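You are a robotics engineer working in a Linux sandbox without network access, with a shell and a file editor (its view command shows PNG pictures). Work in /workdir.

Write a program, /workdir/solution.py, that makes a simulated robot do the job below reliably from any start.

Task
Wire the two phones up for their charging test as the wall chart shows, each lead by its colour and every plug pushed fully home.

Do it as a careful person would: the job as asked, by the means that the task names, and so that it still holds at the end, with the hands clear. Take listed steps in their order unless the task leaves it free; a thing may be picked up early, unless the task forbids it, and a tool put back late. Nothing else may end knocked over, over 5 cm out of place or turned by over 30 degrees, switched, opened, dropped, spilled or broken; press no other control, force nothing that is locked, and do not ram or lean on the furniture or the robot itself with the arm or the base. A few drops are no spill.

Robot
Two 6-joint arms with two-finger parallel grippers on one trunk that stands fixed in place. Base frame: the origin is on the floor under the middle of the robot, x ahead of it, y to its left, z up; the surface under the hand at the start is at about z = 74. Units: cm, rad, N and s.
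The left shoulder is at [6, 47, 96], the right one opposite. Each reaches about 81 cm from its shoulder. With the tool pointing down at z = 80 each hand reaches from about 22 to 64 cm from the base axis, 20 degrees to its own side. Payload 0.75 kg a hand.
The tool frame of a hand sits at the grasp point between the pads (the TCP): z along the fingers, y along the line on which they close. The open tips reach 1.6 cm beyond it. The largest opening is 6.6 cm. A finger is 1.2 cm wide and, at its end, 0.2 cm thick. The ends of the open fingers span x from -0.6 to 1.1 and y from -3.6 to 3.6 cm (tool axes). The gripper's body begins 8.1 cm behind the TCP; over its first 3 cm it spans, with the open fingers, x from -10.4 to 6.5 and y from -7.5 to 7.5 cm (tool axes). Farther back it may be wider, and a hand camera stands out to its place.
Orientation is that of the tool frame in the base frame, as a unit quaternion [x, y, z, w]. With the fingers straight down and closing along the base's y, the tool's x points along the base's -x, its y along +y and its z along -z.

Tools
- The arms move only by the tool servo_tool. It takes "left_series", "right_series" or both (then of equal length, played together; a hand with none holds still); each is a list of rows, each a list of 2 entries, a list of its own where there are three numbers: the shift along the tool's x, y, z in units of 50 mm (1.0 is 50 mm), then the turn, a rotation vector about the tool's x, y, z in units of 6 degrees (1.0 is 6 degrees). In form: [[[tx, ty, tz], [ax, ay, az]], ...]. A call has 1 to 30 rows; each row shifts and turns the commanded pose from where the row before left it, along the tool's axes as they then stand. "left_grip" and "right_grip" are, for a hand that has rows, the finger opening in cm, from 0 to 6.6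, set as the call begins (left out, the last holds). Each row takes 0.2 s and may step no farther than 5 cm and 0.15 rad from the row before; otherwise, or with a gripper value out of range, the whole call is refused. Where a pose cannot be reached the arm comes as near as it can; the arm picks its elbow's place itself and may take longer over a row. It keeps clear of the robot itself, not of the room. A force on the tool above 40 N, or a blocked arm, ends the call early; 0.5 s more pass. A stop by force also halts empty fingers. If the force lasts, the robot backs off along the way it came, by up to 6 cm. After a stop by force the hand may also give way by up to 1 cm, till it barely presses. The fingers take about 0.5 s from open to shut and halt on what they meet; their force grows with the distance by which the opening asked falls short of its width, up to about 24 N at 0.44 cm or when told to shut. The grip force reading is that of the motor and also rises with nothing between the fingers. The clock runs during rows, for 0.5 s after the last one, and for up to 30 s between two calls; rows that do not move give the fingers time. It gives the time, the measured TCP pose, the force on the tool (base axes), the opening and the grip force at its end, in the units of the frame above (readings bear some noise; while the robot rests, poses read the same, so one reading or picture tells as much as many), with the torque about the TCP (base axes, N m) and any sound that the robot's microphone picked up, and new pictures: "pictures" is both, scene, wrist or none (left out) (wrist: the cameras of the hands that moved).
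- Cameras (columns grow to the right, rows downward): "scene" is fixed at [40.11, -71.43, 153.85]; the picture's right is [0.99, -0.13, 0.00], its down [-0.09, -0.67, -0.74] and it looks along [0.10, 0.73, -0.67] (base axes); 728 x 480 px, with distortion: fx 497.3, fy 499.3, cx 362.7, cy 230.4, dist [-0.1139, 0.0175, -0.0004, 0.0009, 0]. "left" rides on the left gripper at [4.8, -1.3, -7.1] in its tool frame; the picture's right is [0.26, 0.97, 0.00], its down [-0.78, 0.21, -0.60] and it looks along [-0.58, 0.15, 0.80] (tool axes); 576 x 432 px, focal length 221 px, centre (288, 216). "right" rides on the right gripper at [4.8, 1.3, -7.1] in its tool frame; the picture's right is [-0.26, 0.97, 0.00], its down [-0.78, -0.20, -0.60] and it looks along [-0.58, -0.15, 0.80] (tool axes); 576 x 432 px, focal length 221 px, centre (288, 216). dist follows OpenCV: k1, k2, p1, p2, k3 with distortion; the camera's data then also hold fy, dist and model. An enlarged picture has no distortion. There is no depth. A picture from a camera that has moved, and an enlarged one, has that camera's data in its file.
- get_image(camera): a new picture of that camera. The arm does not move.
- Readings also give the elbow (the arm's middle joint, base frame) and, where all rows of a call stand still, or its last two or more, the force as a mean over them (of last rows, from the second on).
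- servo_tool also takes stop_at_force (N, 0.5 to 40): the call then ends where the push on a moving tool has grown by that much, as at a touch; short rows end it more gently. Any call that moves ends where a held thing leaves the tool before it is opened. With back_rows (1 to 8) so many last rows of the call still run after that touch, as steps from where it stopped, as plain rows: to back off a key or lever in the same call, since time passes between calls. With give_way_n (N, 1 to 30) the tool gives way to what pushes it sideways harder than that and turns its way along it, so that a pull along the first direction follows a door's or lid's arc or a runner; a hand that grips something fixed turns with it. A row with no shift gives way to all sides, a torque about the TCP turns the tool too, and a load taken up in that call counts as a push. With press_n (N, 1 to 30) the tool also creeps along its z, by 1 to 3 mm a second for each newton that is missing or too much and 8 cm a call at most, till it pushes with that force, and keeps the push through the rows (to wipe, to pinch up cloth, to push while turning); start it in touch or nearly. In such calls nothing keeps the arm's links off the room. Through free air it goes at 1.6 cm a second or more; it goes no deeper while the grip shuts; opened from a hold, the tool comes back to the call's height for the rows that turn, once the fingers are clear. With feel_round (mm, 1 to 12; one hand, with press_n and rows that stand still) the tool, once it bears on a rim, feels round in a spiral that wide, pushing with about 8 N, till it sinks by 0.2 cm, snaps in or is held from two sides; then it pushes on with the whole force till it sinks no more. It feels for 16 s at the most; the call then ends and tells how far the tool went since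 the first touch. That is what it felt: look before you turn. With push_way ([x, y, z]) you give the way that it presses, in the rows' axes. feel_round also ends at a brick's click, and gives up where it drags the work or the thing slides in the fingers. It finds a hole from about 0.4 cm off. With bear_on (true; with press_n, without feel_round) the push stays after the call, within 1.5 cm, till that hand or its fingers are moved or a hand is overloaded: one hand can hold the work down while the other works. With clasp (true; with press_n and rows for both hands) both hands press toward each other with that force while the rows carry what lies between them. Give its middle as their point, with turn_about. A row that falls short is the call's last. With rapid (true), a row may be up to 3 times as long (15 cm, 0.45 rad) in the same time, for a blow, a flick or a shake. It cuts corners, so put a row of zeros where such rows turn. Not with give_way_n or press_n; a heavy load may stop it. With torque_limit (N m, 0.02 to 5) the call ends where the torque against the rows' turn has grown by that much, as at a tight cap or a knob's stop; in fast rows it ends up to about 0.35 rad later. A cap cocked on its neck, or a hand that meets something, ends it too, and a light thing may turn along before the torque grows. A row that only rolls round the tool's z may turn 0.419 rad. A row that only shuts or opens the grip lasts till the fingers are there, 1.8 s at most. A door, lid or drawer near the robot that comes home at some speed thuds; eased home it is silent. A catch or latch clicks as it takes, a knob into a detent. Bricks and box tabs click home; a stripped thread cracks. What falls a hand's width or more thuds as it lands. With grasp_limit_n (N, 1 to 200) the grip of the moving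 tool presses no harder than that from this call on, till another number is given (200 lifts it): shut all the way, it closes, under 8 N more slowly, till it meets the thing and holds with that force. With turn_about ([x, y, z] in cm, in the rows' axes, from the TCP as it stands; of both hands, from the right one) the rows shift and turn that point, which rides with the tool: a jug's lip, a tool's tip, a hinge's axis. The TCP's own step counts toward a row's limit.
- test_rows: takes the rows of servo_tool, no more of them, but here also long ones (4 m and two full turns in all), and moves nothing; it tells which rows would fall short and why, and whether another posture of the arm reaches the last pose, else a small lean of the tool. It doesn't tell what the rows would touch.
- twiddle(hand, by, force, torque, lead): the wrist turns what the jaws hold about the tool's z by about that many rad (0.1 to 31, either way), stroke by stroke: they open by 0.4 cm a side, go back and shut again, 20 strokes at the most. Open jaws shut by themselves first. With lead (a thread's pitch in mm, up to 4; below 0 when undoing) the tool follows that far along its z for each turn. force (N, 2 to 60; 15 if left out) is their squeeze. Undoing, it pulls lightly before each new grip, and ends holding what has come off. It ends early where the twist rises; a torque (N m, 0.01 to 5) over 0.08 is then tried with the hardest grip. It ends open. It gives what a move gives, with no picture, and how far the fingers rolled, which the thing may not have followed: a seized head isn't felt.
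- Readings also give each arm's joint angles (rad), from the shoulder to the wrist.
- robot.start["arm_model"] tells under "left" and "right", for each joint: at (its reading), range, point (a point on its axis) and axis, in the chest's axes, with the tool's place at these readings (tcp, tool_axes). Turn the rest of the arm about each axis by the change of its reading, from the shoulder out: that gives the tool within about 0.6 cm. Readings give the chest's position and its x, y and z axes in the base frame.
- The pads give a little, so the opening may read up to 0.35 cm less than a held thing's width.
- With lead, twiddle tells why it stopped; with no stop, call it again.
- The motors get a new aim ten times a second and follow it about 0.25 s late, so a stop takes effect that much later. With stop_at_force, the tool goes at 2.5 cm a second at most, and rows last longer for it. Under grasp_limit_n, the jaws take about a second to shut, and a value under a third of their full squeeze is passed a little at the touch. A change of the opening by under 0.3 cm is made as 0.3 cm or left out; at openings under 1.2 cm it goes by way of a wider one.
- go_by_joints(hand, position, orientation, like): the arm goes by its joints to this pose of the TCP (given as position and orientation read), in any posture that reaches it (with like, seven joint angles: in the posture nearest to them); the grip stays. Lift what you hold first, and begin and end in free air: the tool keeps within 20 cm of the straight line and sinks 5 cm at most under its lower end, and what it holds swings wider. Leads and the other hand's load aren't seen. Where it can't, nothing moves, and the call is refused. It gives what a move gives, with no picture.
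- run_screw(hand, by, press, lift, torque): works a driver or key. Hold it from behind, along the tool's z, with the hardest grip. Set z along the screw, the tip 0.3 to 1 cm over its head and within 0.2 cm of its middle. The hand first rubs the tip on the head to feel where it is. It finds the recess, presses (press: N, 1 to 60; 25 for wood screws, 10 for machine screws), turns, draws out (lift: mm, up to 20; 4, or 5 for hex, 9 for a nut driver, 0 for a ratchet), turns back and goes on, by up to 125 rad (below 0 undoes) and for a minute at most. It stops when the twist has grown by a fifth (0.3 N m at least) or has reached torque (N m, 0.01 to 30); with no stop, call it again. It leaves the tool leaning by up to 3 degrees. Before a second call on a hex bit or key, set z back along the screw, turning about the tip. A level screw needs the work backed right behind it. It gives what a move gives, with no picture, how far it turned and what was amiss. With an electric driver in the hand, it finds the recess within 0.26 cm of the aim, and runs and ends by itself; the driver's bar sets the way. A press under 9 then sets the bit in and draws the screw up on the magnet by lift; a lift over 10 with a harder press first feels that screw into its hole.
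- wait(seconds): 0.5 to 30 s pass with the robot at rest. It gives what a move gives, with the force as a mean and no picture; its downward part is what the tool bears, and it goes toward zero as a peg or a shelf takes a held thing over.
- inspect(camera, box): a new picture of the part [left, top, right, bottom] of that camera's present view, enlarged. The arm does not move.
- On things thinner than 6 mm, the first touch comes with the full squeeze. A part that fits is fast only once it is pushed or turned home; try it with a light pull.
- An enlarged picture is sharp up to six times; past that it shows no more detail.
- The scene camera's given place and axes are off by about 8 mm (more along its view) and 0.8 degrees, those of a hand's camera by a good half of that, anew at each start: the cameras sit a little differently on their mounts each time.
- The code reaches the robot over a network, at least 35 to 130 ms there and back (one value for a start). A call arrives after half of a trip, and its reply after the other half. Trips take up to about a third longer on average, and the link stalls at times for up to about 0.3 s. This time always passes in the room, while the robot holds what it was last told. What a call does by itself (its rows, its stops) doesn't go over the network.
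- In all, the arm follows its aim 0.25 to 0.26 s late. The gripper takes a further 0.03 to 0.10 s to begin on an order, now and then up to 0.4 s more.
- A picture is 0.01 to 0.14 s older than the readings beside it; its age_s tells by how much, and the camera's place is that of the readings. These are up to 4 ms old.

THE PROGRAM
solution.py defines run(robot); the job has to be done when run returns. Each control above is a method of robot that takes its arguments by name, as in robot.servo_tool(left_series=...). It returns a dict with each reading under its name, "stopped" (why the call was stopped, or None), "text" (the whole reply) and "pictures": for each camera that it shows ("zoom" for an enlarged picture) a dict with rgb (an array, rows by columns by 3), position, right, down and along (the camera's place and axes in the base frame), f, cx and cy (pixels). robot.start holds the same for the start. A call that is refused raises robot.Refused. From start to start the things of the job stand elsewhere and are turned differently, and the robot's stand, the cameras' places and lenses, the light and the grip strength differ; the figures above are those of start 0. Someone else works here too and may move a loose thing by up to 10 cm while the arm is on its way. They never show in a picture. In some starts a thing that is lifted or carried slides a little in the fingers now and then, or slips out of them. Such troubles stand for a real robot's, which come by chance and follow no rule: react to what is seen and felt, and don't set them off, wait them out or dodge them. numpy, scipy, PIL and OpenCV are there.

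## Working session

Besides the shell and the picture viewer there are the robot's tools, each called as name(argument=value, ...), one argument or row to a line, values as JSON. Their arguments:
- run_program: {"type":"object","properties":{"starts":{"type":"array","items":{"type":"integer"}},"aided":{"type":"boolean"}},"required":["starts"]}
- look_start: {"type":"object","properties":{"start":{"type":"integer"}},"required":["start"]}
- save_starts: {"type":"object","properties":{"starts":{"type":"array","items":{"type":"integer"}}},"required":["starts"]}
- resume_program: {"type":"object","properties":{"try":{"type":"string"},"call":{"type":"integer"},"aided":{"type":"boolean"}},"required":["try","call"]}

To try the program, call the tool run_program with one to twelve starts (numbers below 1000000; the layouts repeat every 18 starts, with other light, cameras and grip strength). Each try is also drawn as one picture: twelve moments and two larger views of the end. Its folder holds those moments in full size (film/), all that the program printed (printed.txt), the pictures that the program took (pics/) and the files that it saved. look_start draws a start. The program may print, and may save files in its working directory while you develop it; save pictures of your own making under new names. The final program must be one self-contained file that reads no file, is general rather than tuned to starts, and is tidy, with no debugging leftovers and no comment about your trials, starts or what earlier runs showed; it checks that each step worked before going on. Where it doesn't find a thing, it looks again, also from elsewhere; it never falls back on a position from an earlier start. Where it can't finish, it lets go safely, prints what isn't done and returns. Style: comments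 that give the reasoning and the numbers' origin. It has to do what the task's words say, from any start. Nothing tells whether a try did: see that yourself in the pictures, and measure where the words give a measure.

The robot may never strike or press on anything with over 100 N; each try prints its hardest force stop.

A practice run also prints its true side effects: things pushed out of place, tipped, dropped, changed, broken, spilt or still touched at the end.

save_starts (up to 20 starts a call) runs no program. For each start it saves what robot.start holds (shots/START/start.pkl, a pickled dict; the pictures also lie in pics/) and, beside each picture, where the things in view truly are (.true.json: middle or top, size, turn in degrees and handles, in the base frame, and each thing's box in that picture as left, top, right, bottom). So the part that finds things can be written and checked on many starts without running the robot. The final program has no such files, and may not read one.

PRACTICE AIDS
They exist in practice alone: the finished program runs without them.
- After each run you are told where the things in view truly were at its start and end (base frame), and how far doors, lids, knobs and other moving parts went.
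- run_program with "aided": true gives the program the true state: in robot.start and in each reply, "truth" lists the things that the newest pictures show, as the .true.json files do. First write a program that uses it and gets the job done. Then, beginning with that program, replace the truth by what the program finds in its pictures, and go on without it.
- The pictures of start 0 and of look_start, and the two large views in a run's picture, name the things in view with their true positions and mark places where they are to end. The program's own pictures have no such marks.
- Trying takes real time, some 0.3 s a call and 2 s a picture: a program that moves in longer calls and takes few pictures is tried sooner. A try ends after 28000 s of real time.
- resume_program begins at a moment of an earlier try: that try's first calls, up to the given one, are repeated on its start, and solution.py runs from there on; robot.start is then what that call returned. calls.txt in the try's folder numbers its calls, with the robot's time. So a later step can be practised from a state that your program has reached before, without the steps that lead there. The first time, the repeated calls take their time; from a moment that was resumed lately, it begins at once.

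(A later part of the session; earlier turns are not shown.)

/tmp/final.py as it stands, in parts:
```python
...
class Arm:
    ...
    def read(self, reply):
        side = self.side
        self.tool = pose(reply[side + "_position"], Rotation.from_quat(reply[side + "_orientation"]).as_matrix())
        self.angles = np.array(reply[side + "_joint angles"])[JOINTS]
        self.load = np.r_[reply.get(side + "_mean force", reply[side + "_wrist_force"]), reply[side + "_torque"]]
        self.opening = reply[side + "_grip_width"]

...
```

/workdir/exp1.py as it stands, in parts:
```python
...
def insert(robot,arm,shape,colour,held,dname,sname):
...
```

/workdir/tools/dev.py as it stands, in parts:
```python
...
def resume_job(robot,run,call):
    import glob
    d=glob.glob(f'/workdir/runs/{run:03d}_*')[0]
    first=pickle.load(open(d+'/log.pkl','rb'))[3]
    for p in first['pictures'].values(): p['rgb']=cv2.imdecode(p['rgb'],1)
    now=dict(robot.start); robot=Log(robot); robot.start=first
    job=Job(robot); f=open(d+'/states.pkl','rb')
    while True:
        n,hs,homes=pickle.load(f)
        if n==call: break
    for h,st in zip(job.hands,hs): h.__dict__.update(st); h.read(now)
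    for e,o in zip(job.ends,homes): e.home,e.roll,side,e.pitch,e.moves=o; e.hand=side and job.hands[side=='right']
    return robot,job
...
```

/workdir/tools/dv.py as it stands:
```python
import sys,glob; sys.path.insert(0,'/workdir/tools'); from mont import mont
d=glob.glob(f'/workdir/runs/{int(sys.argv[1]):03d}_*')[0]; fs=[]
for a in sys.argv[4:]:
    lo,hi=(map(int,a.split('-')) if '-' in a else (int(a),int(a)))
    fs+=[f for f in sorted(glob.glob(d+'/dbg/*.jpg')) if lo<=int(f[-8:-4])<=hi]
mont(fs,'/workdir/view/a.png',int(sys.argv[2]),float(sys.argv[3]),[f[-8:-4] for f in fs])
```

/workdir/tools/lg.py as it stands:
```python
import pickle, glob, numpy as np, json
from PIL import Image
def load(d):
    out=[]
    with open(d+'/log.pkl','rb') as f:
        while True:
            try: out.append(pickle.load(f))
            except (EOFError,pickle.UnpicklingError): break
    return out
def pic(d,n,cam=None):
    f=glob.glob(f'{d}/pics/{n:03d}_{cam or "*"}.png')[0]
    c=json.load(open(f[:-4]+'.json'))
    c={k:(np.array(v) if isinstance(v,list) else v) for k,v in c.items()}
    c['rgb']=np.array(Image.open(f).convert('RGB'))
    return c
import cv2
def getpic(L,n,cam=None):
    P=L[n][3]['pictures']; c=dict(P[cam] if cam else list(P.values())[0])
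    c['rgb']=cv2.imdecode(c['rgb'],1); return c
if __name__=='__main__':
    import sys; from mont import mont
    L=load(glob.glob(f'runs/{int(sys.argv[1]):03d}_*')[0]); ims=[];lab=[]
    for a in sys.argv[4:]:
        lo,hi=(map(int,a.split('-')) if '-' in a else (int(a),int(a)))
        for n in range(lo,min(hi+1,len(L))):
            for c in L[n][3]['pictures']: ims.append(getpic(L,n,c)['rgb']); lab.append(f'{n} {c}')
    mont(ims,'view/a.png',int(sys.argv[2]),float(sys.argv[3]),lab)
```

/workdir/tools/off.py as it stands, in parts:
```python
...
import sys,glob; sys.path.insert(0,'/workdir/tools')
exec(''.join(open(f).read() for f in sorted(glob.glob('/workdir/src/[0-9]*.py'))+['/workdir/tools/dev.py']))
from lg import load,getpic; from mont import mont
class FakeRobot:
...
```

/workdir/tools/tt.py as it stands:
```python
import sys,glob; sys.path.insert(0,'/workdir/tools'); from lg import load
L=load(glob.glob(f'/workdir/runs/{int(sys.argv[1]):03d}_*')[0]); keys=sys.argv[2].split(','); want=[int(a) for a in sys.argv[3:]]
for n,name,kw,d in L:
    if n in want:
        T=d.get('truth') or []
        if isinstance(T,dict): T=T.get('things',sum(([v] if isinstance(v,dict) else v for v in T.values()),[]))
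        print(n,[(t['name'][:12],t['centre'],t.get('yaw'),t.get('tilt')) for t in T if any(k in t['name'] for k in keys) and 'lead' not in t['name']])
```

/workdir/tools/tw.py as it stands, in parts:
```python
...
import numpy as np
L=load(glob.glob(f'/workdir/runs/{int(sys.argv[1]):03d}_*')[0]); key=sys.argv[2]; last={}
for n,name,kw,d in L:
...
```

```bash
cd /workdir; cat >> tools/lg.py <<'EOF'
EOF
python3 - <<'EOF'
import re
p='/workdir/tools/lg.py'; s=open(p).read()
s=s.replace("def load(d):","def rundir(a):\n    a=str(a).split('.'); return glob.glob(f'/workdir/runs/{int(a[0]):03d}_start'+(a[1] if len(a)>1 else '*'))[0]\ndef load(d):")
s=s.replace("glob.glob(f'runs/{int(sys.argv[1]):03d}_*')[0]","rundir(sys.argv[1])")
open(p,'w').write(s)
for f in ('dv','tx','tt','tw'):
    p=f'/workdir/tools/{f}.py'; s=open(p).read()
    s=s.replace("glob.glob(f'/workdir/runs/{int(sys.argv[1]):03d}_*')[0]","rundir(sys.argv[1])")
    s=s.replace("from lg import load","from lg import load, rundir").replace("from mont import mont","from mont import mont; from lg import rundir")
    open(p,'w').write(s)
p='/workdir/tools/dev.py'; s=open(p).read()
s=s.replace("d=glob.glob(f'/workdir/runs/{run:03d}_*')[0]","d=glob.glob(f'/workdir/runs/{run}')[0]")
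open(p,'w').write(s)
EOF
cat tools/bundle.py | head -60; cat tools/off.py; awk '$1>=14 && $1<=130' runs/027_start0/notes.txt | cut -c1-170 | head -90
```

```text
exec(open('/workdir/tools/off.py').read())
from scipy.optimize import least_squares
def state_at(run,call):
    f=open(glob.glob(f'/workdir/runs/{run:03d}_*')[0]+'/states.pkl','rb')
    while True:
        n,hs,homes=pickle.load(f)
        if n==call: return hs
def bundle(make,g,free,items,spans=(5,3,2.5,2.5)):
    """items: (view, pose, hidden_fn(view, world points))"""
    poses=[i[1] for i in items]
    for span in spans:
        M=[]
        o=make(g)
        for (v,_,hid),w in zip(items,poses):
            P=carry(w,o.points); px,nr=normals_in(v,P,o.tangents@w[:3,:3].T); ok=v.inside(px)&~hid(v,P)
            off,found=find_edges(v,px[ok],nr[ok],o.weights[ok],span); idx=np.flatnonzero(ok)[found]
            M.append((idx,(px[ok]+off[:,None]*nr[ok])[found],nr[ok][found]))
        def res(x):
            oo=make(dict(g,**dict(zip(free,x)))); out=[]
            for k,((v,w0,_),w,(idx,t,nr)) in enumerate(zip(items,poses,M)):
                ww=w@untwist(x[len(free)+6*k:][:6]); out+=[np.sum((v.pixels(carry(ww,oo.points[idx]))-t)*nr,1),twist(inverse(w0)@ww)/spread(1.5,3)]
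            return np.concatenate(out)
        r=least_squares(res,np.r_[[g[k] for k in free],np.zeros(6*len(items))],loss='cauchy',f_scale=.6,max_nfev=12); x=r.x
        g=dict(g,**dict(zip(free,x))); poses=[w@untwist(x[len(free)+6*k:][:6]) for k,w in enumerate(poses)]
    sd=np.sqrt(np.diag(np.linalg.pinv(r.jac.T@r.jac)))[:len(free)]*.5
    print({k:f'{g[k]:.3f}+-{s:.3f}' for k,s in zip(free,sd)},'med',np.median(np.abs(r.fun)))
    o=make(g); ims=[draw(v,o[~hid(v,carry(w,o.points))],w) for (v,_,hid),w in zip(items,poses)]
    return g,poses,ims
"""offline: exec the solution + dev helpers"""
import sys,glob; sys.path.insert(0,'/workdir/tools')
exec(''.join(open(f).read() for f in sorted(glob.glob('/workdir/src/[0-9]*.py'))+['/workdir/tools/dev.py']))
from lg import load,getpic; from mont import mont
class FakeRobot:
    def __init__(s,start): s.start=start
14 L loose red banana [43.68 12.4  74.28] [-1.3  0.3 10.8] [1.0] 104 False False
14 L OPTIONS [('red', 'meter', 6), ('red', 'supply', 1), ('black', 'supply', 0), ('black', 'meter', 1)]
14 L PLAN black banana plug into supply MINUS 0.2 left 52 0 0.88
14 L ASIDE black banana plug into supply MINUS [45.45 30.96 74.55] [  0.    0.  -15.4] [44.   28.   74.55] [ 0.   0.  -2.8] 76
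16 L plug [44.01 31.1  74.42] [  1.7  -1.3 -16.8] off [-1.43  0.14 -0.13] 1.0 102
18 L plug [43.93 30.63 74.44] [  4.6  -3.1 -17.3] off [-0.09 -0.47  0.02] 0.94 91
18 L take [0.39 0.09 2.58] [-3.8  0.9 -0.1] [ 0.54 -0.4   1.82]
20 L plug [44.19 30.44 74.35] [  4.9  -5.3 -17.6] off [ 0.26 -0.19 -0.09] 0.82 75
20 L take [-0.76  0.2   0.43] [-0.2  2.6  0.3] [-17.34   5.41  28.04]
22 L plug [44.17 30.38 74.41] [  7.8  -7.9 -17.7] off [-0.02 -0.06  0.06] 0.73 69
22 L take [0.07 0.11 0.41] [-3.2  2.3 -0. ] [-15.2    4.33  22.94]
32 L above meter [-0.15  1.58 -1.52] [1.3 0.9 1.6] 0.97 115
32 L above supply [-0.68  1.6  -0.75] [1.6 1.1 1.2] 0.9 166
33 L loose black banana [43.29 23.21 74.45] [  0.3  -0.  -10.9] [0.97] 101 False False
34 L loose black banana [45.52 27.11 74.5 ] [ -0.4  -0.3 -20.9] [0.99] 103 False False
35 L loose blue small USB [ 41.25 -11.47  74.33] [ 1.9  0.5 -0.6] [1.0, 0.36] 100 False False
36 L loose blue wide USB [41.32 -3.4  74.42] [ 0.9  0.1 -0.5] [0.46, 1.0] 104 False False
37 L loose red banana [45.18  4.52 74.49] [-0.7  0.2 10.9] [1.0] 103 False False
38 L loose red banana [43.67 12.39 74.3 ] [-1.1  0.3 10.8] [1.0] 104 False False
38 L OPTIONS [('red', 'meter', 6), ('red', 'supply', 1), ('black', 'supply', 0), ('black', 'meter', 1)]
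38 L PLAN black banana plug into supply MINUS 0.25 left 52 0 0.88
40 L plug [43.92 26.24 74.36] [  1.   -4.1 -22.9] off [-1.6  -0.87 -0.19] 0.97 92
42 L plug [43.74 25.95 74.48] [  1.6  -2.6 -23. ] off [-0.18 -0.29  0.12] 0.83 70
42 L take [0.12 0.43 2.28] [-0.5 -1.5  0.4] [-1.76  1.4   2.67]
44 L plug [43.64 25.95 74.53] [  0.1  -0.4 -23.4] off [-0.1   0.    0.05] 0.95 76
44 L take [ 0.29 -0.05  0.22] [ 1.5 -2.4  0.2] [-10.47   6.03  15.69]
48 L held change [-0.04 -0.   -0.16] [-0.8  7.7  0.4] 0.87 27 1.0
50 L tip [-4.47  1.15  7.15] [ 1.  -0.3  2.4] (1.0, 91)
53 L tip [-2.22  0.15  0.19] [ 0.1 -0.1  0.2] (0.96, 43)
55 L tip [-0.97  0.    0.24] [ 0.1  0.2 -0.1] (0.92, 48)
57 L tip [-0.4   0.06  0.23] [-0.1  0.2  0.1] (0.93, 51)
59 L tip [ 0.2  -0.18 -0.02] [-0.2  0.7 -0.5] (0.92, 54)
59 L SWEEP 0 [-0.31 -0.95] [ 0.2  -0.18 -0.02] [-7.13  1.    2.42]
61 L tip [ 0.2  -0.13 -0.06] [-0.7  0.7  0.1] (0.91, 53)
61 L push 7 [ 0.2  -0.13 -0.06] [-7.65 -2.59 -0.19] slid 0.01 False
63 L tip [ 0.22 -0.11 -0.05] [-0.5  0.6  0.2] (0.93, 54)
63 L push 10 [ 0.22 -0.11 -0.05] [-11.98  -2.53   0.33] slid 0.01 False
65 L tip [ 0.23 -0.13 -0.05] [-0.9  0.6  0.4] (0.91, 53)
65 L push 11.5 [ 0.23 -0.13 -0.05] [-14.27  -0.65   0.33] slid 0.01 False
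67 L tip [ 0.25 -0.1  -0.06] [-0.6  0.7  0.4] (0.93, 53)
67 L push 13 [ 0.25 -0.1  -0.06] [-12.84  -2.49  -0.34] slid 0.03 False
69 L tip [ 0.27 -0.14 -0.07] [-1.   0.4  0.6] (0.9, 52)
69 L push 14 [ 0.27 -0.14 -0.07] [-14.66   0.5    1.58] slid 0.03 False
71 L tip [ 0.27 -0.14 -0.12] [-1.1  0.5  0.7] (0.91, 52)
71 L push 15 [ 0.27 -0.14 -0.12] [-13.62  -0.19   0.56] slid 0.01 False
73 L tip [ 0.27 -0.14 -0.12] [-1.4  0.4  0.9] (0.91, 51)
73 L push 16 [ 0.27 -0.14 -0.12] [-14.79  -1.03   0.46] slid 0.01 False
75 L tip [ 0.27 -0.13 -0.15] [-2.   0.3  1.3] (0.91, 50)
75 L push 17 [ 0.27 -0.13 -0.15] [-13.85  -0.94   0.04] slid 0.02 False
77 L tip [ 0.29 -0.15 -0.16] [-1.7  0.   1.3] (0.93, 53)
77 L push 18.5 [ 0.29 -0.15 -0.16] [-19.09   0.68   0.31] slid 0.08 False
79 L tip [ 0.31 -0.14 -0.16] [-1.9  0.   1.6] (0.91, 52)
79 L push 20 [ 0.31 -0.14 -0.16] [-18.47  -0.58   0.16] slid 0.11 False
81 L tip [ 0.3  -0.17 -0.07] [-1.7 -0.5  2.2] (0.93, 56)
81 L push 22 [ 0.3  -0.17 -0.07] [-17.42  -1.32  -1.07] slid 0.34 False
84 L tip [-1.37  0.6  -1.03] [0.9 0.8 1. ] (0.93, 26)
86 L tip [-0.69 -0.35  0.99] [-0.8 -0.3 -1. ] (0.97, 59)
88 L tip [-0.42  0.24  0.24] [0.1 0.2 0.1] (0.92, 48)
90 L tip [ 0.3  -0.04  0.09] [ 0.1  0.7 -0.1] (0.89, 51)
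90 L SWEEP 0.1 [-0.28 -0.96] [ 0.3  -0.04  0.09] [-4.96  0.49  1.56]
92 L tip [ 0.28 -0.03  0.02] [ 0.1  0.6 -0.1] (0.91, 50)
92 L push 7 [ 0.28 -0.03  0.02] [-9.03  0.56  2.95] slid 0.02 False
94 L tip [ 0.32 -0.04 -0.03] [ 0.3  0.6 -0.1] (0.89, 47)
94 L push 10 [ 0.32 -0.04 -0.03] [-10.21  -0.76   1.05] slid -0.01 False
96 L tip [ 0.32 -0.06 -0.07] [-0.4  0.4  0.4] (0.93, 51)
96 L push 11.5 [ 0.32 -0.06 -0.07] [-12.37   0.     1.98] slid 0.01 False
98 L tip [ 0.32 -0.05 -0.12] [-0.3  0.4  0. ] (0.94, 49)
98 L push 13 [ 0.32 -0.05 -0.12] [-13.44   0.31   1.93] slid 0.01 False
100 L tip [ 0.3  -0.01 -0.15] [-0.3  0.2  0.5] (0.94, 49)
100 L push 14 [ 0.3  -0.01 -0.15] [-11.33  -0.81  -0.52] slid 0.04 False
102 L tip [ 0.35 -0.04 -0.14] [-0.7  0.1  0.7] (0.94, 49)
102 L push 15 [ 0.35 -0.04 -0.14] [-15.13  -0.66   1.56] slid 0.02 False
104 L tip [ 0.33 -0.02 -0.17] [-0.4  0.3  0.9] (0.92, 47)
104 L push 16 [ 0.33 -0.02 -0.17] [-13.6   -1.29   0.87] slid 0.04 False
106 L tip [ 0.35 -0.05 -0.16] [-0.7  0.1  1.1] (0.93, 50)
106 L push 17 [ 0.35 -0.05 -0.16] [-15.68  -0.09   0.01] slid 0.04 False
108 L tip [ 0.37 -0.06 -0.13] [-0.7 -0.2  1.4] (0.93, 51)
108 L push 18.5 [ 0.37 -0.06 -0.13] [-15.63  -1.21  -0.83] slid 0.12 False
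110 L tip [ 0.34 -0.07 -0.07] [-1.  -0.7  2.1] (0.89, 50)
110 L push 20 [ 0.34 -0.07 -0.07] [-16.37   0.12  -1.16] slid 0.38 False
112 L tip [ 0.35 -0.08  0.04] [-1.1 -1.1  3. ] (0.88, 52)
112 L push 22 [ 0.35 -0.08  0.04] [-18.57  -0.05  -0.73] slid 0.59 False
115 L tip [-1.54  0.13 -0.98] [1.  0.7 0.2] (0.88, 35)
117 L tip [-0.99 -0.    1.  ] [-0.7 -0.5 -0.4] (0.97, 59)
119 L tip [-0.46 -0.04  0.26] [0.1 0.3 0.3] (0.93, 50)
121 L tip [ 0.32 -0.28  0.03] [ 0.   0.9 -0. ] (0.89, 50)
121 L SWEEP -0.1 [-0.26 -0.96] [ 0.32 -0.28  0.03] [-7.53  0.8   2.63]
123 L tip [ 0.3  -0.25 -0.05] [-0.4  0.9  0.4] (0.89, 49)
123 L push 7 [ 0.3  -0.25 -0.05] [-5.95 -0.54  1.54] slid 0.0 False
125 L tip [ 0.37 -0.27 -0.11] [-0.9  0.5  0.6] (0.89, 50)
```

```bash
cd /workdir; python3 tools/dv.py 27.0 3 0.9 44 48 53 57 59 81; awk '$1>=170 && $1<=300' runs/027_start0/notes.txt | grep -E "SWEEP|take|held|push (7|10) |SETB|PLAN" | cut -c1-150; python3 tools/tt.py 27.0 'black,supply' 48 57 59 81 90
```

```text
183 L SWEEP -0.19 [-0.25 -0.97] [ 0.43 -0.22  0.08] [-4.62  0.48  1.7 ]
185 L push 7 [ 0.53 -0.2  -0.08] [-8.5   0.07  3.25] slid -0.03 False
187 L push 10 [ 0.51 -0.22 -0.1 ] [-10.68   0.13   1.4 ] slid -0.01 False
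214 L SWEEP 0.19 [-0.23 -0.97] [0.59 0.14 0.17] [-1.25  0.29  0.29]
216 L push 7 [0.65 0.15 0.02] [-6.71 -0.23  1.58] slid -0.01 False
218 L push 10 [ 0.69  0.14 -0.02] [-10.51   0.6    0.67] slid 0.0 False
220 L held change [-0.09  0.02  0.67] [  0.  -17.6   0.1] 0.91 31 1.0
244 L SETBACK black banana plug into supply MINUS the plug has slid too far in the fingers
269 R PLAN blue wide USB plug into meter OUT B 0.81 right 52 0 0.81
273 R take [ 0.66 -0.51  2.42] [-0.4 -1.  -0.3] [-1.65 -4.88  2.27]
275 R take [-0.05  0.08  0.01] [-0.2  0.2 -0.5] [-2.8  -6.35  4.54]
281 R held change [ 0.02 -0.01  0.05] [-0.4 -2.5 -0.4] 0.98 58 1.6
294 R SWEEP 0 [ 0.94 -0.35] [0.13 0.05 0.05] [-5.   -2.06  1.63]
296 R push 7 [0.26 0.05 0.04] [-5.14  3.2   1.93] slid -0.01 False
298 R push 10 [0.4  0.03 0.02] [-7.8   2.6   1.89] slid 0.0 False
48 [('black banana', [42.8, 27.1, 77.5], -110.0, 92), ('black banana', [40.7, 23.5, 74.5], -100.0, 90), ('bench supply', [60.4, 25.3, 81.5], -92.0, 0)]
57 [('black banana', [47.7, 28.9, 78.5], -92.0, 101), ('black banana', [40.8, 23.5, 74.5], -97.0, 90), ('bench supply', [60.4, 25.3, 81.5], -92.0, 0)]
59 [('black banana', [48.4, 28.6, 78.2], -92.0, 100), ('black banana', [40.8, 23.5, 74.5], -97.0, 90), ('bench supply', [60.4, 25.3, 81.5], -92.0, 0)]
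81 [('black banana', [48.7, 28.8, 78.2], -91.0, 103), ('black banana', [40.8, 23.5, 74.5], -96.0, 90), ('bench supply', [60.7, 25.4, 81.5], -93.0, 0)]
90 [('black banana', [48.7, 29.0, 78.4], -93.0, 102), ('black banana', [40.8, 23.4, 74.5], -97.0, 90), ('bench supply', [60.7, 25.4, 81.5], -93.0, 0)]
```

View /workdir/view/a.png

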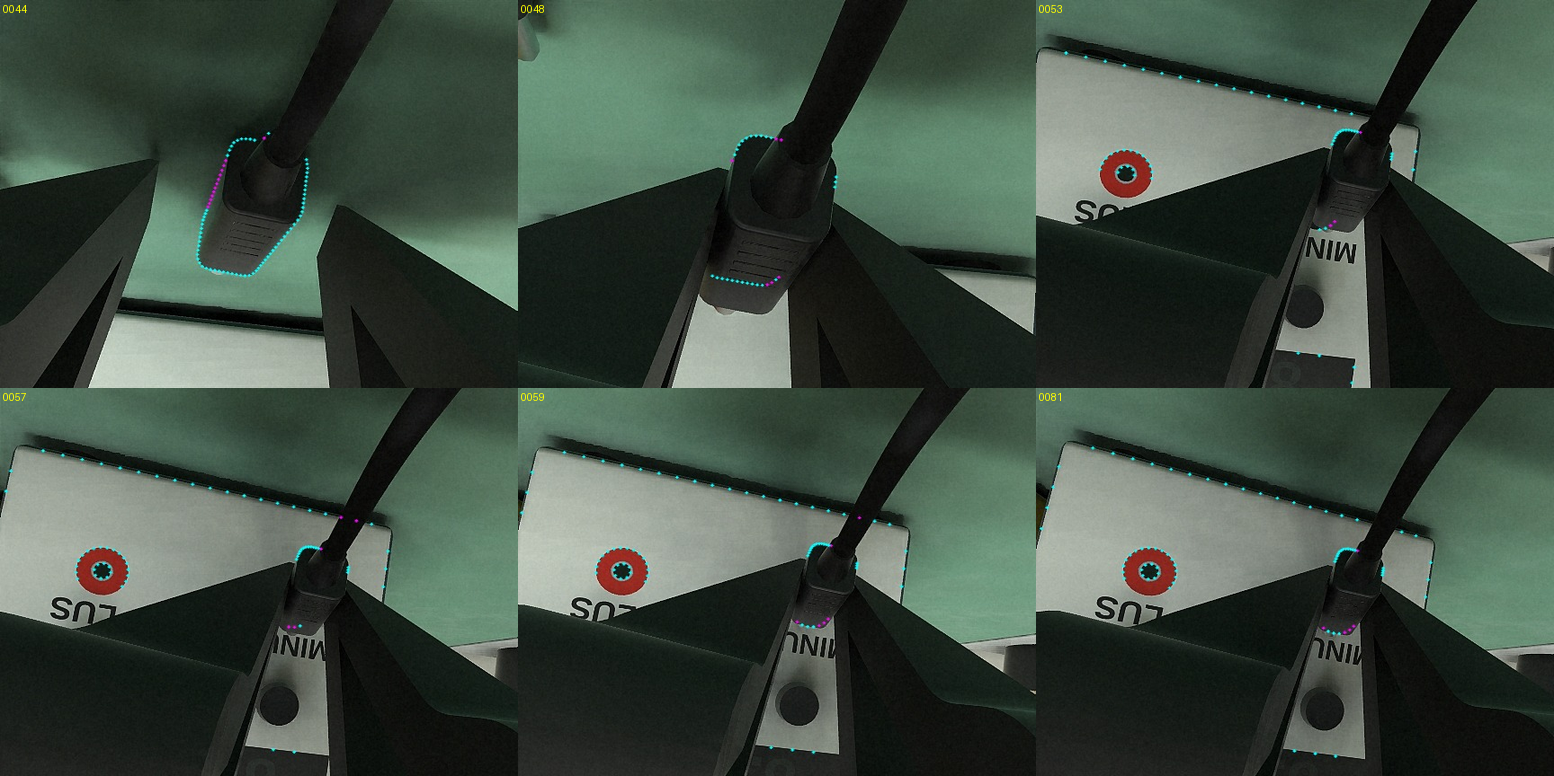

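```bash
cd /workdir; for s in 0 1 5 14; do echo "== $s"; python3 - $s <<'EOF'
import sys,re
L=open(f'/workdir/runs/027_start{sys.argv[1]}/notes.txt').read().split('\n')
what=''; last=None
for l in L+['0 X PLAN end']:
    if ' take ' in l: last=l
    elif ' plug ' in l and 'off' in l and 'PLAN' not in l: continue
    elif last:
        print(what[:22].ljust(22),re.sub(r'\s+',' ',last)[:80], '|', re.sub(r'\s+',' ',l)[:70] if 'held' in l else ''); last=None
    if 'PLAN' in l or 'ASIDE' in l or 'SEATED' in l: what=' '.join(l.split()[2:5])
EOF
done
```

```text
== 0
ASIDE black banana     22 L take [0.07 0.11 0.41] [-3.2 2.3 -0. ] [-15.2 4.33 22.94] | 
PLAN black banana      44 L take [ 0.29 -0.05 0.22] [ 1.5 -2.4 0.2] [-10.47 6.03 15.69] | 48 L held change [-0.04 -0. -0.16] [-0.8 7.7 0.4] 0.87 27 1.0
PLAN blue wide         275 R take [-0.05 0.08 0.01] [-0.2 0.2 -0.5] [-2.8 -6.35 4.54] | 281 R held change [ 0.02 -0.01 0.05] [-0.4 -2.5 -0.4] 0.98 58 1.6
PLAN black banana      333 L take [0.11 0.01 0.16] [ 0.8 -1.4 0.7] [-11.96 6.29 16.61] | 337 L held change [-0.08 0.05 -0.05] [1.3 5. 1.1] 0.89 24 1.0
ASIDE black banana     381 L take [ 0.2 -0.03 0.32] [ 3.3 -2.2 0.4] [-13.14 7.3 17.91] | 
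PLAN red banana        402 L take [ 0.24 -0.01 0.08] [ 0.3 -0.2 0.3] [-5.24 4.56 6.94] | 
PLAN red banana        447 L take [0.06 0.15 0.1 ] [ 0.6 -0.4 0. ] [-6.21 6.6 7.03] | 
PLAN black banana      492 L take [0.27 0.12 0.34] [ 4.9 -4. -0. ] [-13.47 8.69 18.27] | 496 L held change [-0.02 -0.02 0.18] [ 3.7 -2.2 -0.6] 0.97 39 1.0
ASIDE white wide       544 R take [ 0.05 -0.05 -0.09] [-0.6 2.7 -0.2] [-5.56 -5.07 6.13] | 
PLAN blue small        563 R take [0.03 0.05 0.02] [0.1 0.3 0.1] [-1.56 -3.85 2.61] | 
PLAN white wide        599 R take [0.01 0.12 0.03] [ 0.7 -0.3 0.1] [-4.13 -2.87 4.7 ] |  [604] ['stopped in row 5 (right hand): the held thing left the tool; 
PLAN white wide        628 R take [0.15 0.06 0.04] [ 0.9 -0.7 0.2] [-4.85 -3.37 5.91] | 632 R held change [-0.14 -0.04 0.01] [ 0.1 0.6 -1. ] 0.93 67 1.6
PLAN white small       674 R take [0.08 0.02 0.01] [ 0.4 -0.3 -0.2] [-4.32 -3.49 4.25] | 678 R held change [-0.11 0.01 -0.03] [0.7 0.4 0.1] 0.62 36 1.2
PLAN black banana      713 L take [ 0.23 -0.04 0.14] [-0.1 -0.1 0.5] [-5.85 1.85 7.86] | 717 L held change [-0.12 0.03 0.18] [-0.3 -0.3 1.4] 1.0 31 1.0
SEATED white small     777 R take [0.22 0.01 0.16] [ 1.5 -1. -0.1] [1.31 0.55 1.77] | 
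SEATED red banana      833 L take [ 0.07 0.2 -0.3 ] [-2.1 4.7 1.1] [-0.37 0.3 1.81] | 835 L held change [-0.06 -0.03 -0.21] [-1.2 6.6 0.2] 0.98 59 1.0
== 1
PLAN black banana      22 L take [-0.07 0.09 0.2 ] [-0.4 -0.4 0.4] [-9.2 3.33 15.87] | 
PLAN black banana      53 L take [0.07 0.03 0.17] [ 1.8 -0.8 0.2] [-6.79 5.14 10.36] | 57 L held change [-0.02 0. 0.14] [ 0.7 -2. -0.1] 1.0 39 0.99
PLAN black banana      118 L take [-0.06 0.01 0.21] [-0. -0.1 0.5] [-5.49 2.03 11.47] | 122 L held change [-0.13 0.02 0.1 ] [-0.6 -0.4 0.7] 1.0 35 0.99
ASIDE blue wide        170 L take [-0.09 0.06 0.05] [ 0.4 -0. 0.4] [-5.09 7.46 5.98] | 
PLAN red banana        192 L take [-0.02 0.02 0.14] [-0.5 -0.5 0.2] [-7.36 7.09 9.54] | 196 L held change [-0.04 0.03 0.13] [-0.3 -1.8 0.8] 0.98 52 0.99
PLAN red banana        236 L take [ 0.04 -0.11 0.12] [0.1 0.1 0.1] [-5.27 5.68 5.73] | 240 L held change [-0.12 -0.03 0.21] [-3.1 -1.7 -0.9] 1.0 51 0.99
PLAN blue wide         288 L take [-0.08 -0.12 0.12] [-0.3 -0.5 0.1] [-3.35 3.83 4.99] | 
ASIDE white small      338 R take [-0.13 0.01 0.01] [ 0.3 -0.4 -0.3] [-5.99 -4.53 8.29] | 
PLAN blue small        361 R take [-0.49 0.68 0.04] [0.5 0.2 6.4] [-5.15 -8.82 8.58] | 365 R held change [ 0.48 -0. -0.14] [ 1.4 11.5 2.7] 0.7 38 1.18
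PLAN blue small        405 R take [-0.27 0.24 -0.01] [0.7 1. 0.8] [-3.92 -5.88 7.83] | 
ASIDE white wide       446 R take [0.04 0.05 0.03] [-0.2 0.6 -1.2] [-2.15 -3.68 5.75] | 
ASIDE white wide       464 R take [-0.06 -0.19 -0.02] [-0.8 0.1 -0.2] [-5.22 -6.78 7.13] | 
PLAN white wide        487 L take [-0.93 -0.71 -0.6 ] [-1.7 -4.2 -2.2] [-4.22 7.52 4.36] | 492 L held change [0.02 0.21 0.03] [-3.6 0.6 2.4] 0.82 62 1.6
PLAN white small       514 R take [ 0.04 -0.15 -0.02] [0. 0.7 0.2] [-6.13 -5.37 7.5 ] | 
PLAN white wide        565 L take [-0.08 -0.27 0.42] [-0.4 0.1 -0.2] [-6.46 9.37 11.87] | 569 L held change [0.03 0.01 0.23] [ 0.3 -0.7 -0. ] 0.78 47 1.6
SEATED blue wide       611 L take [ 0.15 -0.14 0.01] [-0.9 -0.8 -0.1] [-2.83 4.4 2.77] | 
SEATED black banana    667 L take [ 1.15 -0.38 2.49] [-3.8 3.3 1. ] [-2.86 2.17 2.12] | 
ASIDE blue small       707 R take [-0.17 -0.06 -0.05] [-4.6 0.1 -3. ] [-6.13 -7.55 10.94] | 
PLAN blue small        731 R take [ 0.21 -0.2 0.23] [ 0.2 -0.7 0. ] [-6.17 -5.12 12.03] | 
== 5
PLAN red banana        20 L take [ 0.17 -0.31 0.21] [-0.9 -0.7 0.4] [-3.69 4.56 6.12] | 24 L held change [-0.02 -0. 0.14] [-1. -0.6 0.1] 1.0 51 0.99
PLAN red banana        71 L take [ 0.09 -0.17 0.2 ] [ 0. -1.1 -0.1] [-5.25 5.92 9.9 ] | 
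PLAN black banana      118 L take [ 0.26 -0.35 0.25] [ 4.5 -0.7 0.3] [-8.1 4.18 10.52] | 
PLAN blue wide         146 R take [ 0.07 0.07 -0.04] [ 0.2 -0.5 -0. ] [-3.4 -5.78 6.06] | 
ASIDE white wide       191 R take [-0.12 0.14 0. ] [ 0.5 0.2 -0.2] [-4.02 -4.96 4.62] | 
PLAN white wide        211 L take [ 0.05 -0.02 0.17] [-0.2 -0.7 0.1] [-3.53 6.51 5.89] | 
PLAN black banana      263 L take [ 0.25 -0.02 -0.03] [ 0.4 -1.6 -1.6] [-12.15 5.74 16.1 ] | 267 L held change [ 0.45 0. -0.1 ] [ 0.9 -1.6 -1.6] 0.93 27 0.99
PLAN black banana      313 L take [-0.12 -0.29 0.16] [-0. -0.1 0.2] [-10.2 2.58 14.93] | 317 L held change [-0.1 -0.01 0.13] [ 0. 0.1 -0.5] 0.96 25 1.0
ASIDE white small      355 R take [-0.01 0.32 -0.02] [ 0.5 -1.1 5.9] [-4.73 -6.37 7.52] | 
PLAN blue small        374 R take [-0.18 -0.03 0.02] [-0. -0.2 -0.4] [-5.41 -7.33 6.7 ] | 
PLAN white small       410 R take [-0.21 0.03 0.01] [ 0.5 0.2 -0.1] [-2.7 -4.64 5.89] | 
SEATED blue wide       455 R take [0.1 0.06 0.05] [ 0.9 1.3 -1.7] [-3.24 -6.03 2.32] | 457 R held change [-0.02 -0.07 -0.09] [-0.4 -0.4 -3.4] 0.92 54 1.62
SEATED black banana    510 L take [ 0.06 -0.02 -0.01] [ 1.3 -3.3 2.4] [-3.24 2.27 2.77] | 512 L held change [-0.13 -0.01 0.09] [-1. -0.6 2.3] 0.74 17 1.01
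PLAN black banana      536 L take [ 0.3 -0.32 0.22] [-0.8 -1.5 -0.1] [-8.45 3.91 10.59] | 
SEATED blue wide       604 R take [ 0.01 0.03 -0.07] [ 0.2 0.1 -0.6] [-2.9 -5.89 2.33] | 606 R held change [-0.07 -0.07 -0.16] [-1.2 -0.5 -2.5] 0.94 58 1.62
== 14
PLAN black banana      22 L take [-0.02 -0. 0.19] [-0.2 0.1 -0.2] [-13.78 6.23 17.13] | 26 L held change [-0.26 -0.02 0.18] [-0.6 -0.5 -1.1] 1.0 36 0.99
PLAN blue wide         75 L take [ 0.16 -0.19 0.16] [-0.2 -0.6 -0.2] [-6.55 7.15 8.54] | 81 L held change [0.01 0.01 0.08] [ 0.1 -3.5 0.5] 0.92 54 1.61
ASIDE white wide       123 R take [-0.24 -0.26 -0.13] [-1.1 5.6 -0.7] [-7.46 -7.8 9.64] | 
PLAN white wide        144 L take [-0.2 0.04 -0.02] [-0.1 -0. 0.2] [-3.32 6.18 3.26] | 149 L held change [ 0.19 0.04 -0.02] [-0.3 -2.4 0.4] 0.96 49 1.61
PLAN white small       191 R take [ 0.07 -0. 0.01] [ 0.6 0.1 -0.1] [-5.13 -5.05 4.67] | 195 R held change [0.08 0.02 0.05] [3.3 0.8 0.8] 0.87 47 1.22
PLAN blue small        232 R take [0.09 0.05 0.08] [ 0. -0.2 1.5] [-6.53 -9.05 6.56] | 
ASIDE black banana     274 L take [-0.09 -0.12 0.38] [-3. -0. -1.2] [-10.26 8.69 14.24] | 
PLAN red banana        293 L take [-0.06 -0.05 0.14] [-0.3 -0.7 -0.4] [-5.93 5.52 6.04] | 
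ASIDE black banana     339 L take [ 0.34 -0.18 0.27] [-0.1 -2.8 -1.4] [-11.2 7.02 16.17] | 
PLAN red banana        357 L take [0.06 0.09 0.18] [ 0. -0.7 0.3] [-8.59 3.88 9.36] | 
PLAN black banana      397 L take [ 0.26 -0.26 0.26] [-0. -1.4 -1.3] [-11.78 6.39 16.12] | 401 L held change [-0.18 0.01 0.13] [ 0.2 0.4 -1.2] 1.0 37 0.99
SEATED white wide      452 L take [ 0.09 -0.14 -0.18] [ 1. -2.6 5.8] [-3.35 4.02 1.48] | 454 L held lost 0.46 26
SEATED black banana    480 L take [0.1 0.07 0.02] [ 1. -2.2 2.9] [-3.6 2.15 2.43] | 482 L held change [-0.06 -0.12 0.07] [-0. -0.6 -0.1] 0.77 23 0.99
PLAN white wide        538 L take [ 0.02 -0.17 0.12] [-0.1 -0.3 -0.3] [-4.59 6.98 5.42] | 
```

```bash
cd /workdir; awk '$1>=16 && $1<=52 || /\[2[0-9]\]/' runs/027_start1/notes.txt | grep -v loose | cut -c1-170 | head -30; python3 - <<'EOF'
import sys; sys.path.insert(0,'tools'); from lg import *
L=load(rundir('27.1'))
for n in (21,23,24,25): print(n, {k:(v if 'series' not in k else len(v)) for k,v in L[n][2].items()}, [l for l in L[n][3]['text'].split('\n') if l.startswith(('left_w','left_p','left_g','stop','left_m'))])
EOF
python3 tools/dv.py 27.1 3 0.8 22 547-549 662-669
```

```text
16 L OPTIONS [('red', 'meter', 6), ('red', 'supply', 1), ('black', 'supply', 0), ('black', 'meter', 0)]
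16 L PLAN black banana plug into supply MINUS 0.95 left 52 0 0.95
18 L plug [36.27 29.57 74.31] [ 2.  -0.8 25.5] off [ 1.13  0.53 -0.24] 0.97 87
20 L plug [36.27 29.41 74.52] [-0.9 -0.5 25.4] off [-0.   -0.16  0.21] 0.87 73
20 L take [-0.12 -0.21  2.24] [ 2.6 -0.9 -0.5] [-1.84  2.29  2.42]
22 L plug [36.34 29.42 74.52] [-1.  -0.5 25.2] off [0.08 0.01 0.  ] 0.89 72
22 L take [-0.07  0.09  0.2 ] [-0.4 -0.4  0.4] [-9.2   3.33 15.87]
   [23] ['stopped in row 1 (left hand): the force on the tool passed its limit at 43 N (the readings are from after the ']
26 L opening 1.33
30 L SETBACK black banana plug into supply MINUS the plug is not in the fingers
34 R spot holder [ 55.28 -20.24  74.67] [-1.8  1.   7.3] 0.85 185
34 R spot meter [53.03  4.86 73.35] [-2.2 -0.2 -2. ] 0.95 196
37 L spot meter [52.82  5.52 73.45] [-1.   1.3 -2.2] 0.92 190
37 L spot supply [51.92 24.11 73.55] [-0.7  0.6  8.3] 0.9 149
39 L above meter [-0.22 -0.6  -0.31] [ 0.2  0.2 -0.6] 0.95 107
39 L above supply [-0.09 -0.41  0.21] [ 0.2  0.3 -0.5] 0.92 158
47 L OPTIONS [('red', 'meter', 6), ('red', 'supply', 1), ('black', 'supply', 0), ('black', 'meter', 0)]
47 L PLAN black banana plug into meter MINUS 0.83 left 58 0 0.83
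49 L plug [39.37 22.15 74.29] [ 2.1 -1.2 25.4] off [ 0.81  0.28 -0.26] 0.97 89
51 L plug [39.39 22.07 74.49] [ 1.3 -0.1 25.5] off [ 0.02 -0.08  0.2 ] 0.92 81
51 L take [-0.16  0.51  1.88] [ 1.1 -1.2  0.3] [-2.07  2.53  2.01]
21 {'left_series': 10} ['left_position: [34.12, 28.49, 75.88]', 'left_wrist_force: [-9.5, 4.0, 16.4]', 'left_mean force: [-9.2, 3.33, 15.87]', 'left_grip_width: 2.96', 'left_grip_force: 2.7']
23 {'left_series': 5, 'left_grip': 0.0} ['left_position: [34.05, 28.95, 75.89]', 'left_wrist_force: [1.6, 0.2, 2.8]', 'left_mean force: [-12.48, 5.9, 19.95]', 'left_grip_width: 1.33', 'left_grip_force: 0.0', 'stops so far: 1, the hardest at 43 N', 'stopped in row 1 (left hand): the force on the tool passed its limit at 43 N (the readings are from after the stop); the commanded pose is now the measured one']
24 {'left_series': 3} ['left_position: [33.69, 29.62, 76.03]', 'left_wrist_force: [1.0, -3.0, -2.8]', 'left_mean force: [1.77, -1.95, -3.6]', 'left_grip_width: 1.33', 'left_grip_force: 0.0', 'stops so far: 1, the hardest at 43 N']
25 {'left_series': 7} ['left_position: [33.68, 29.63, 79.27]', 'left_wrist_force: [1.3, -2.1, -4.0]', 'left_mean force: [2.13, -2.11, -3.33]', 'left_grip_width: 1.33', 'left_grip_force: 0.1', 'stops so far: 1, the hardest at 43 N']
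```

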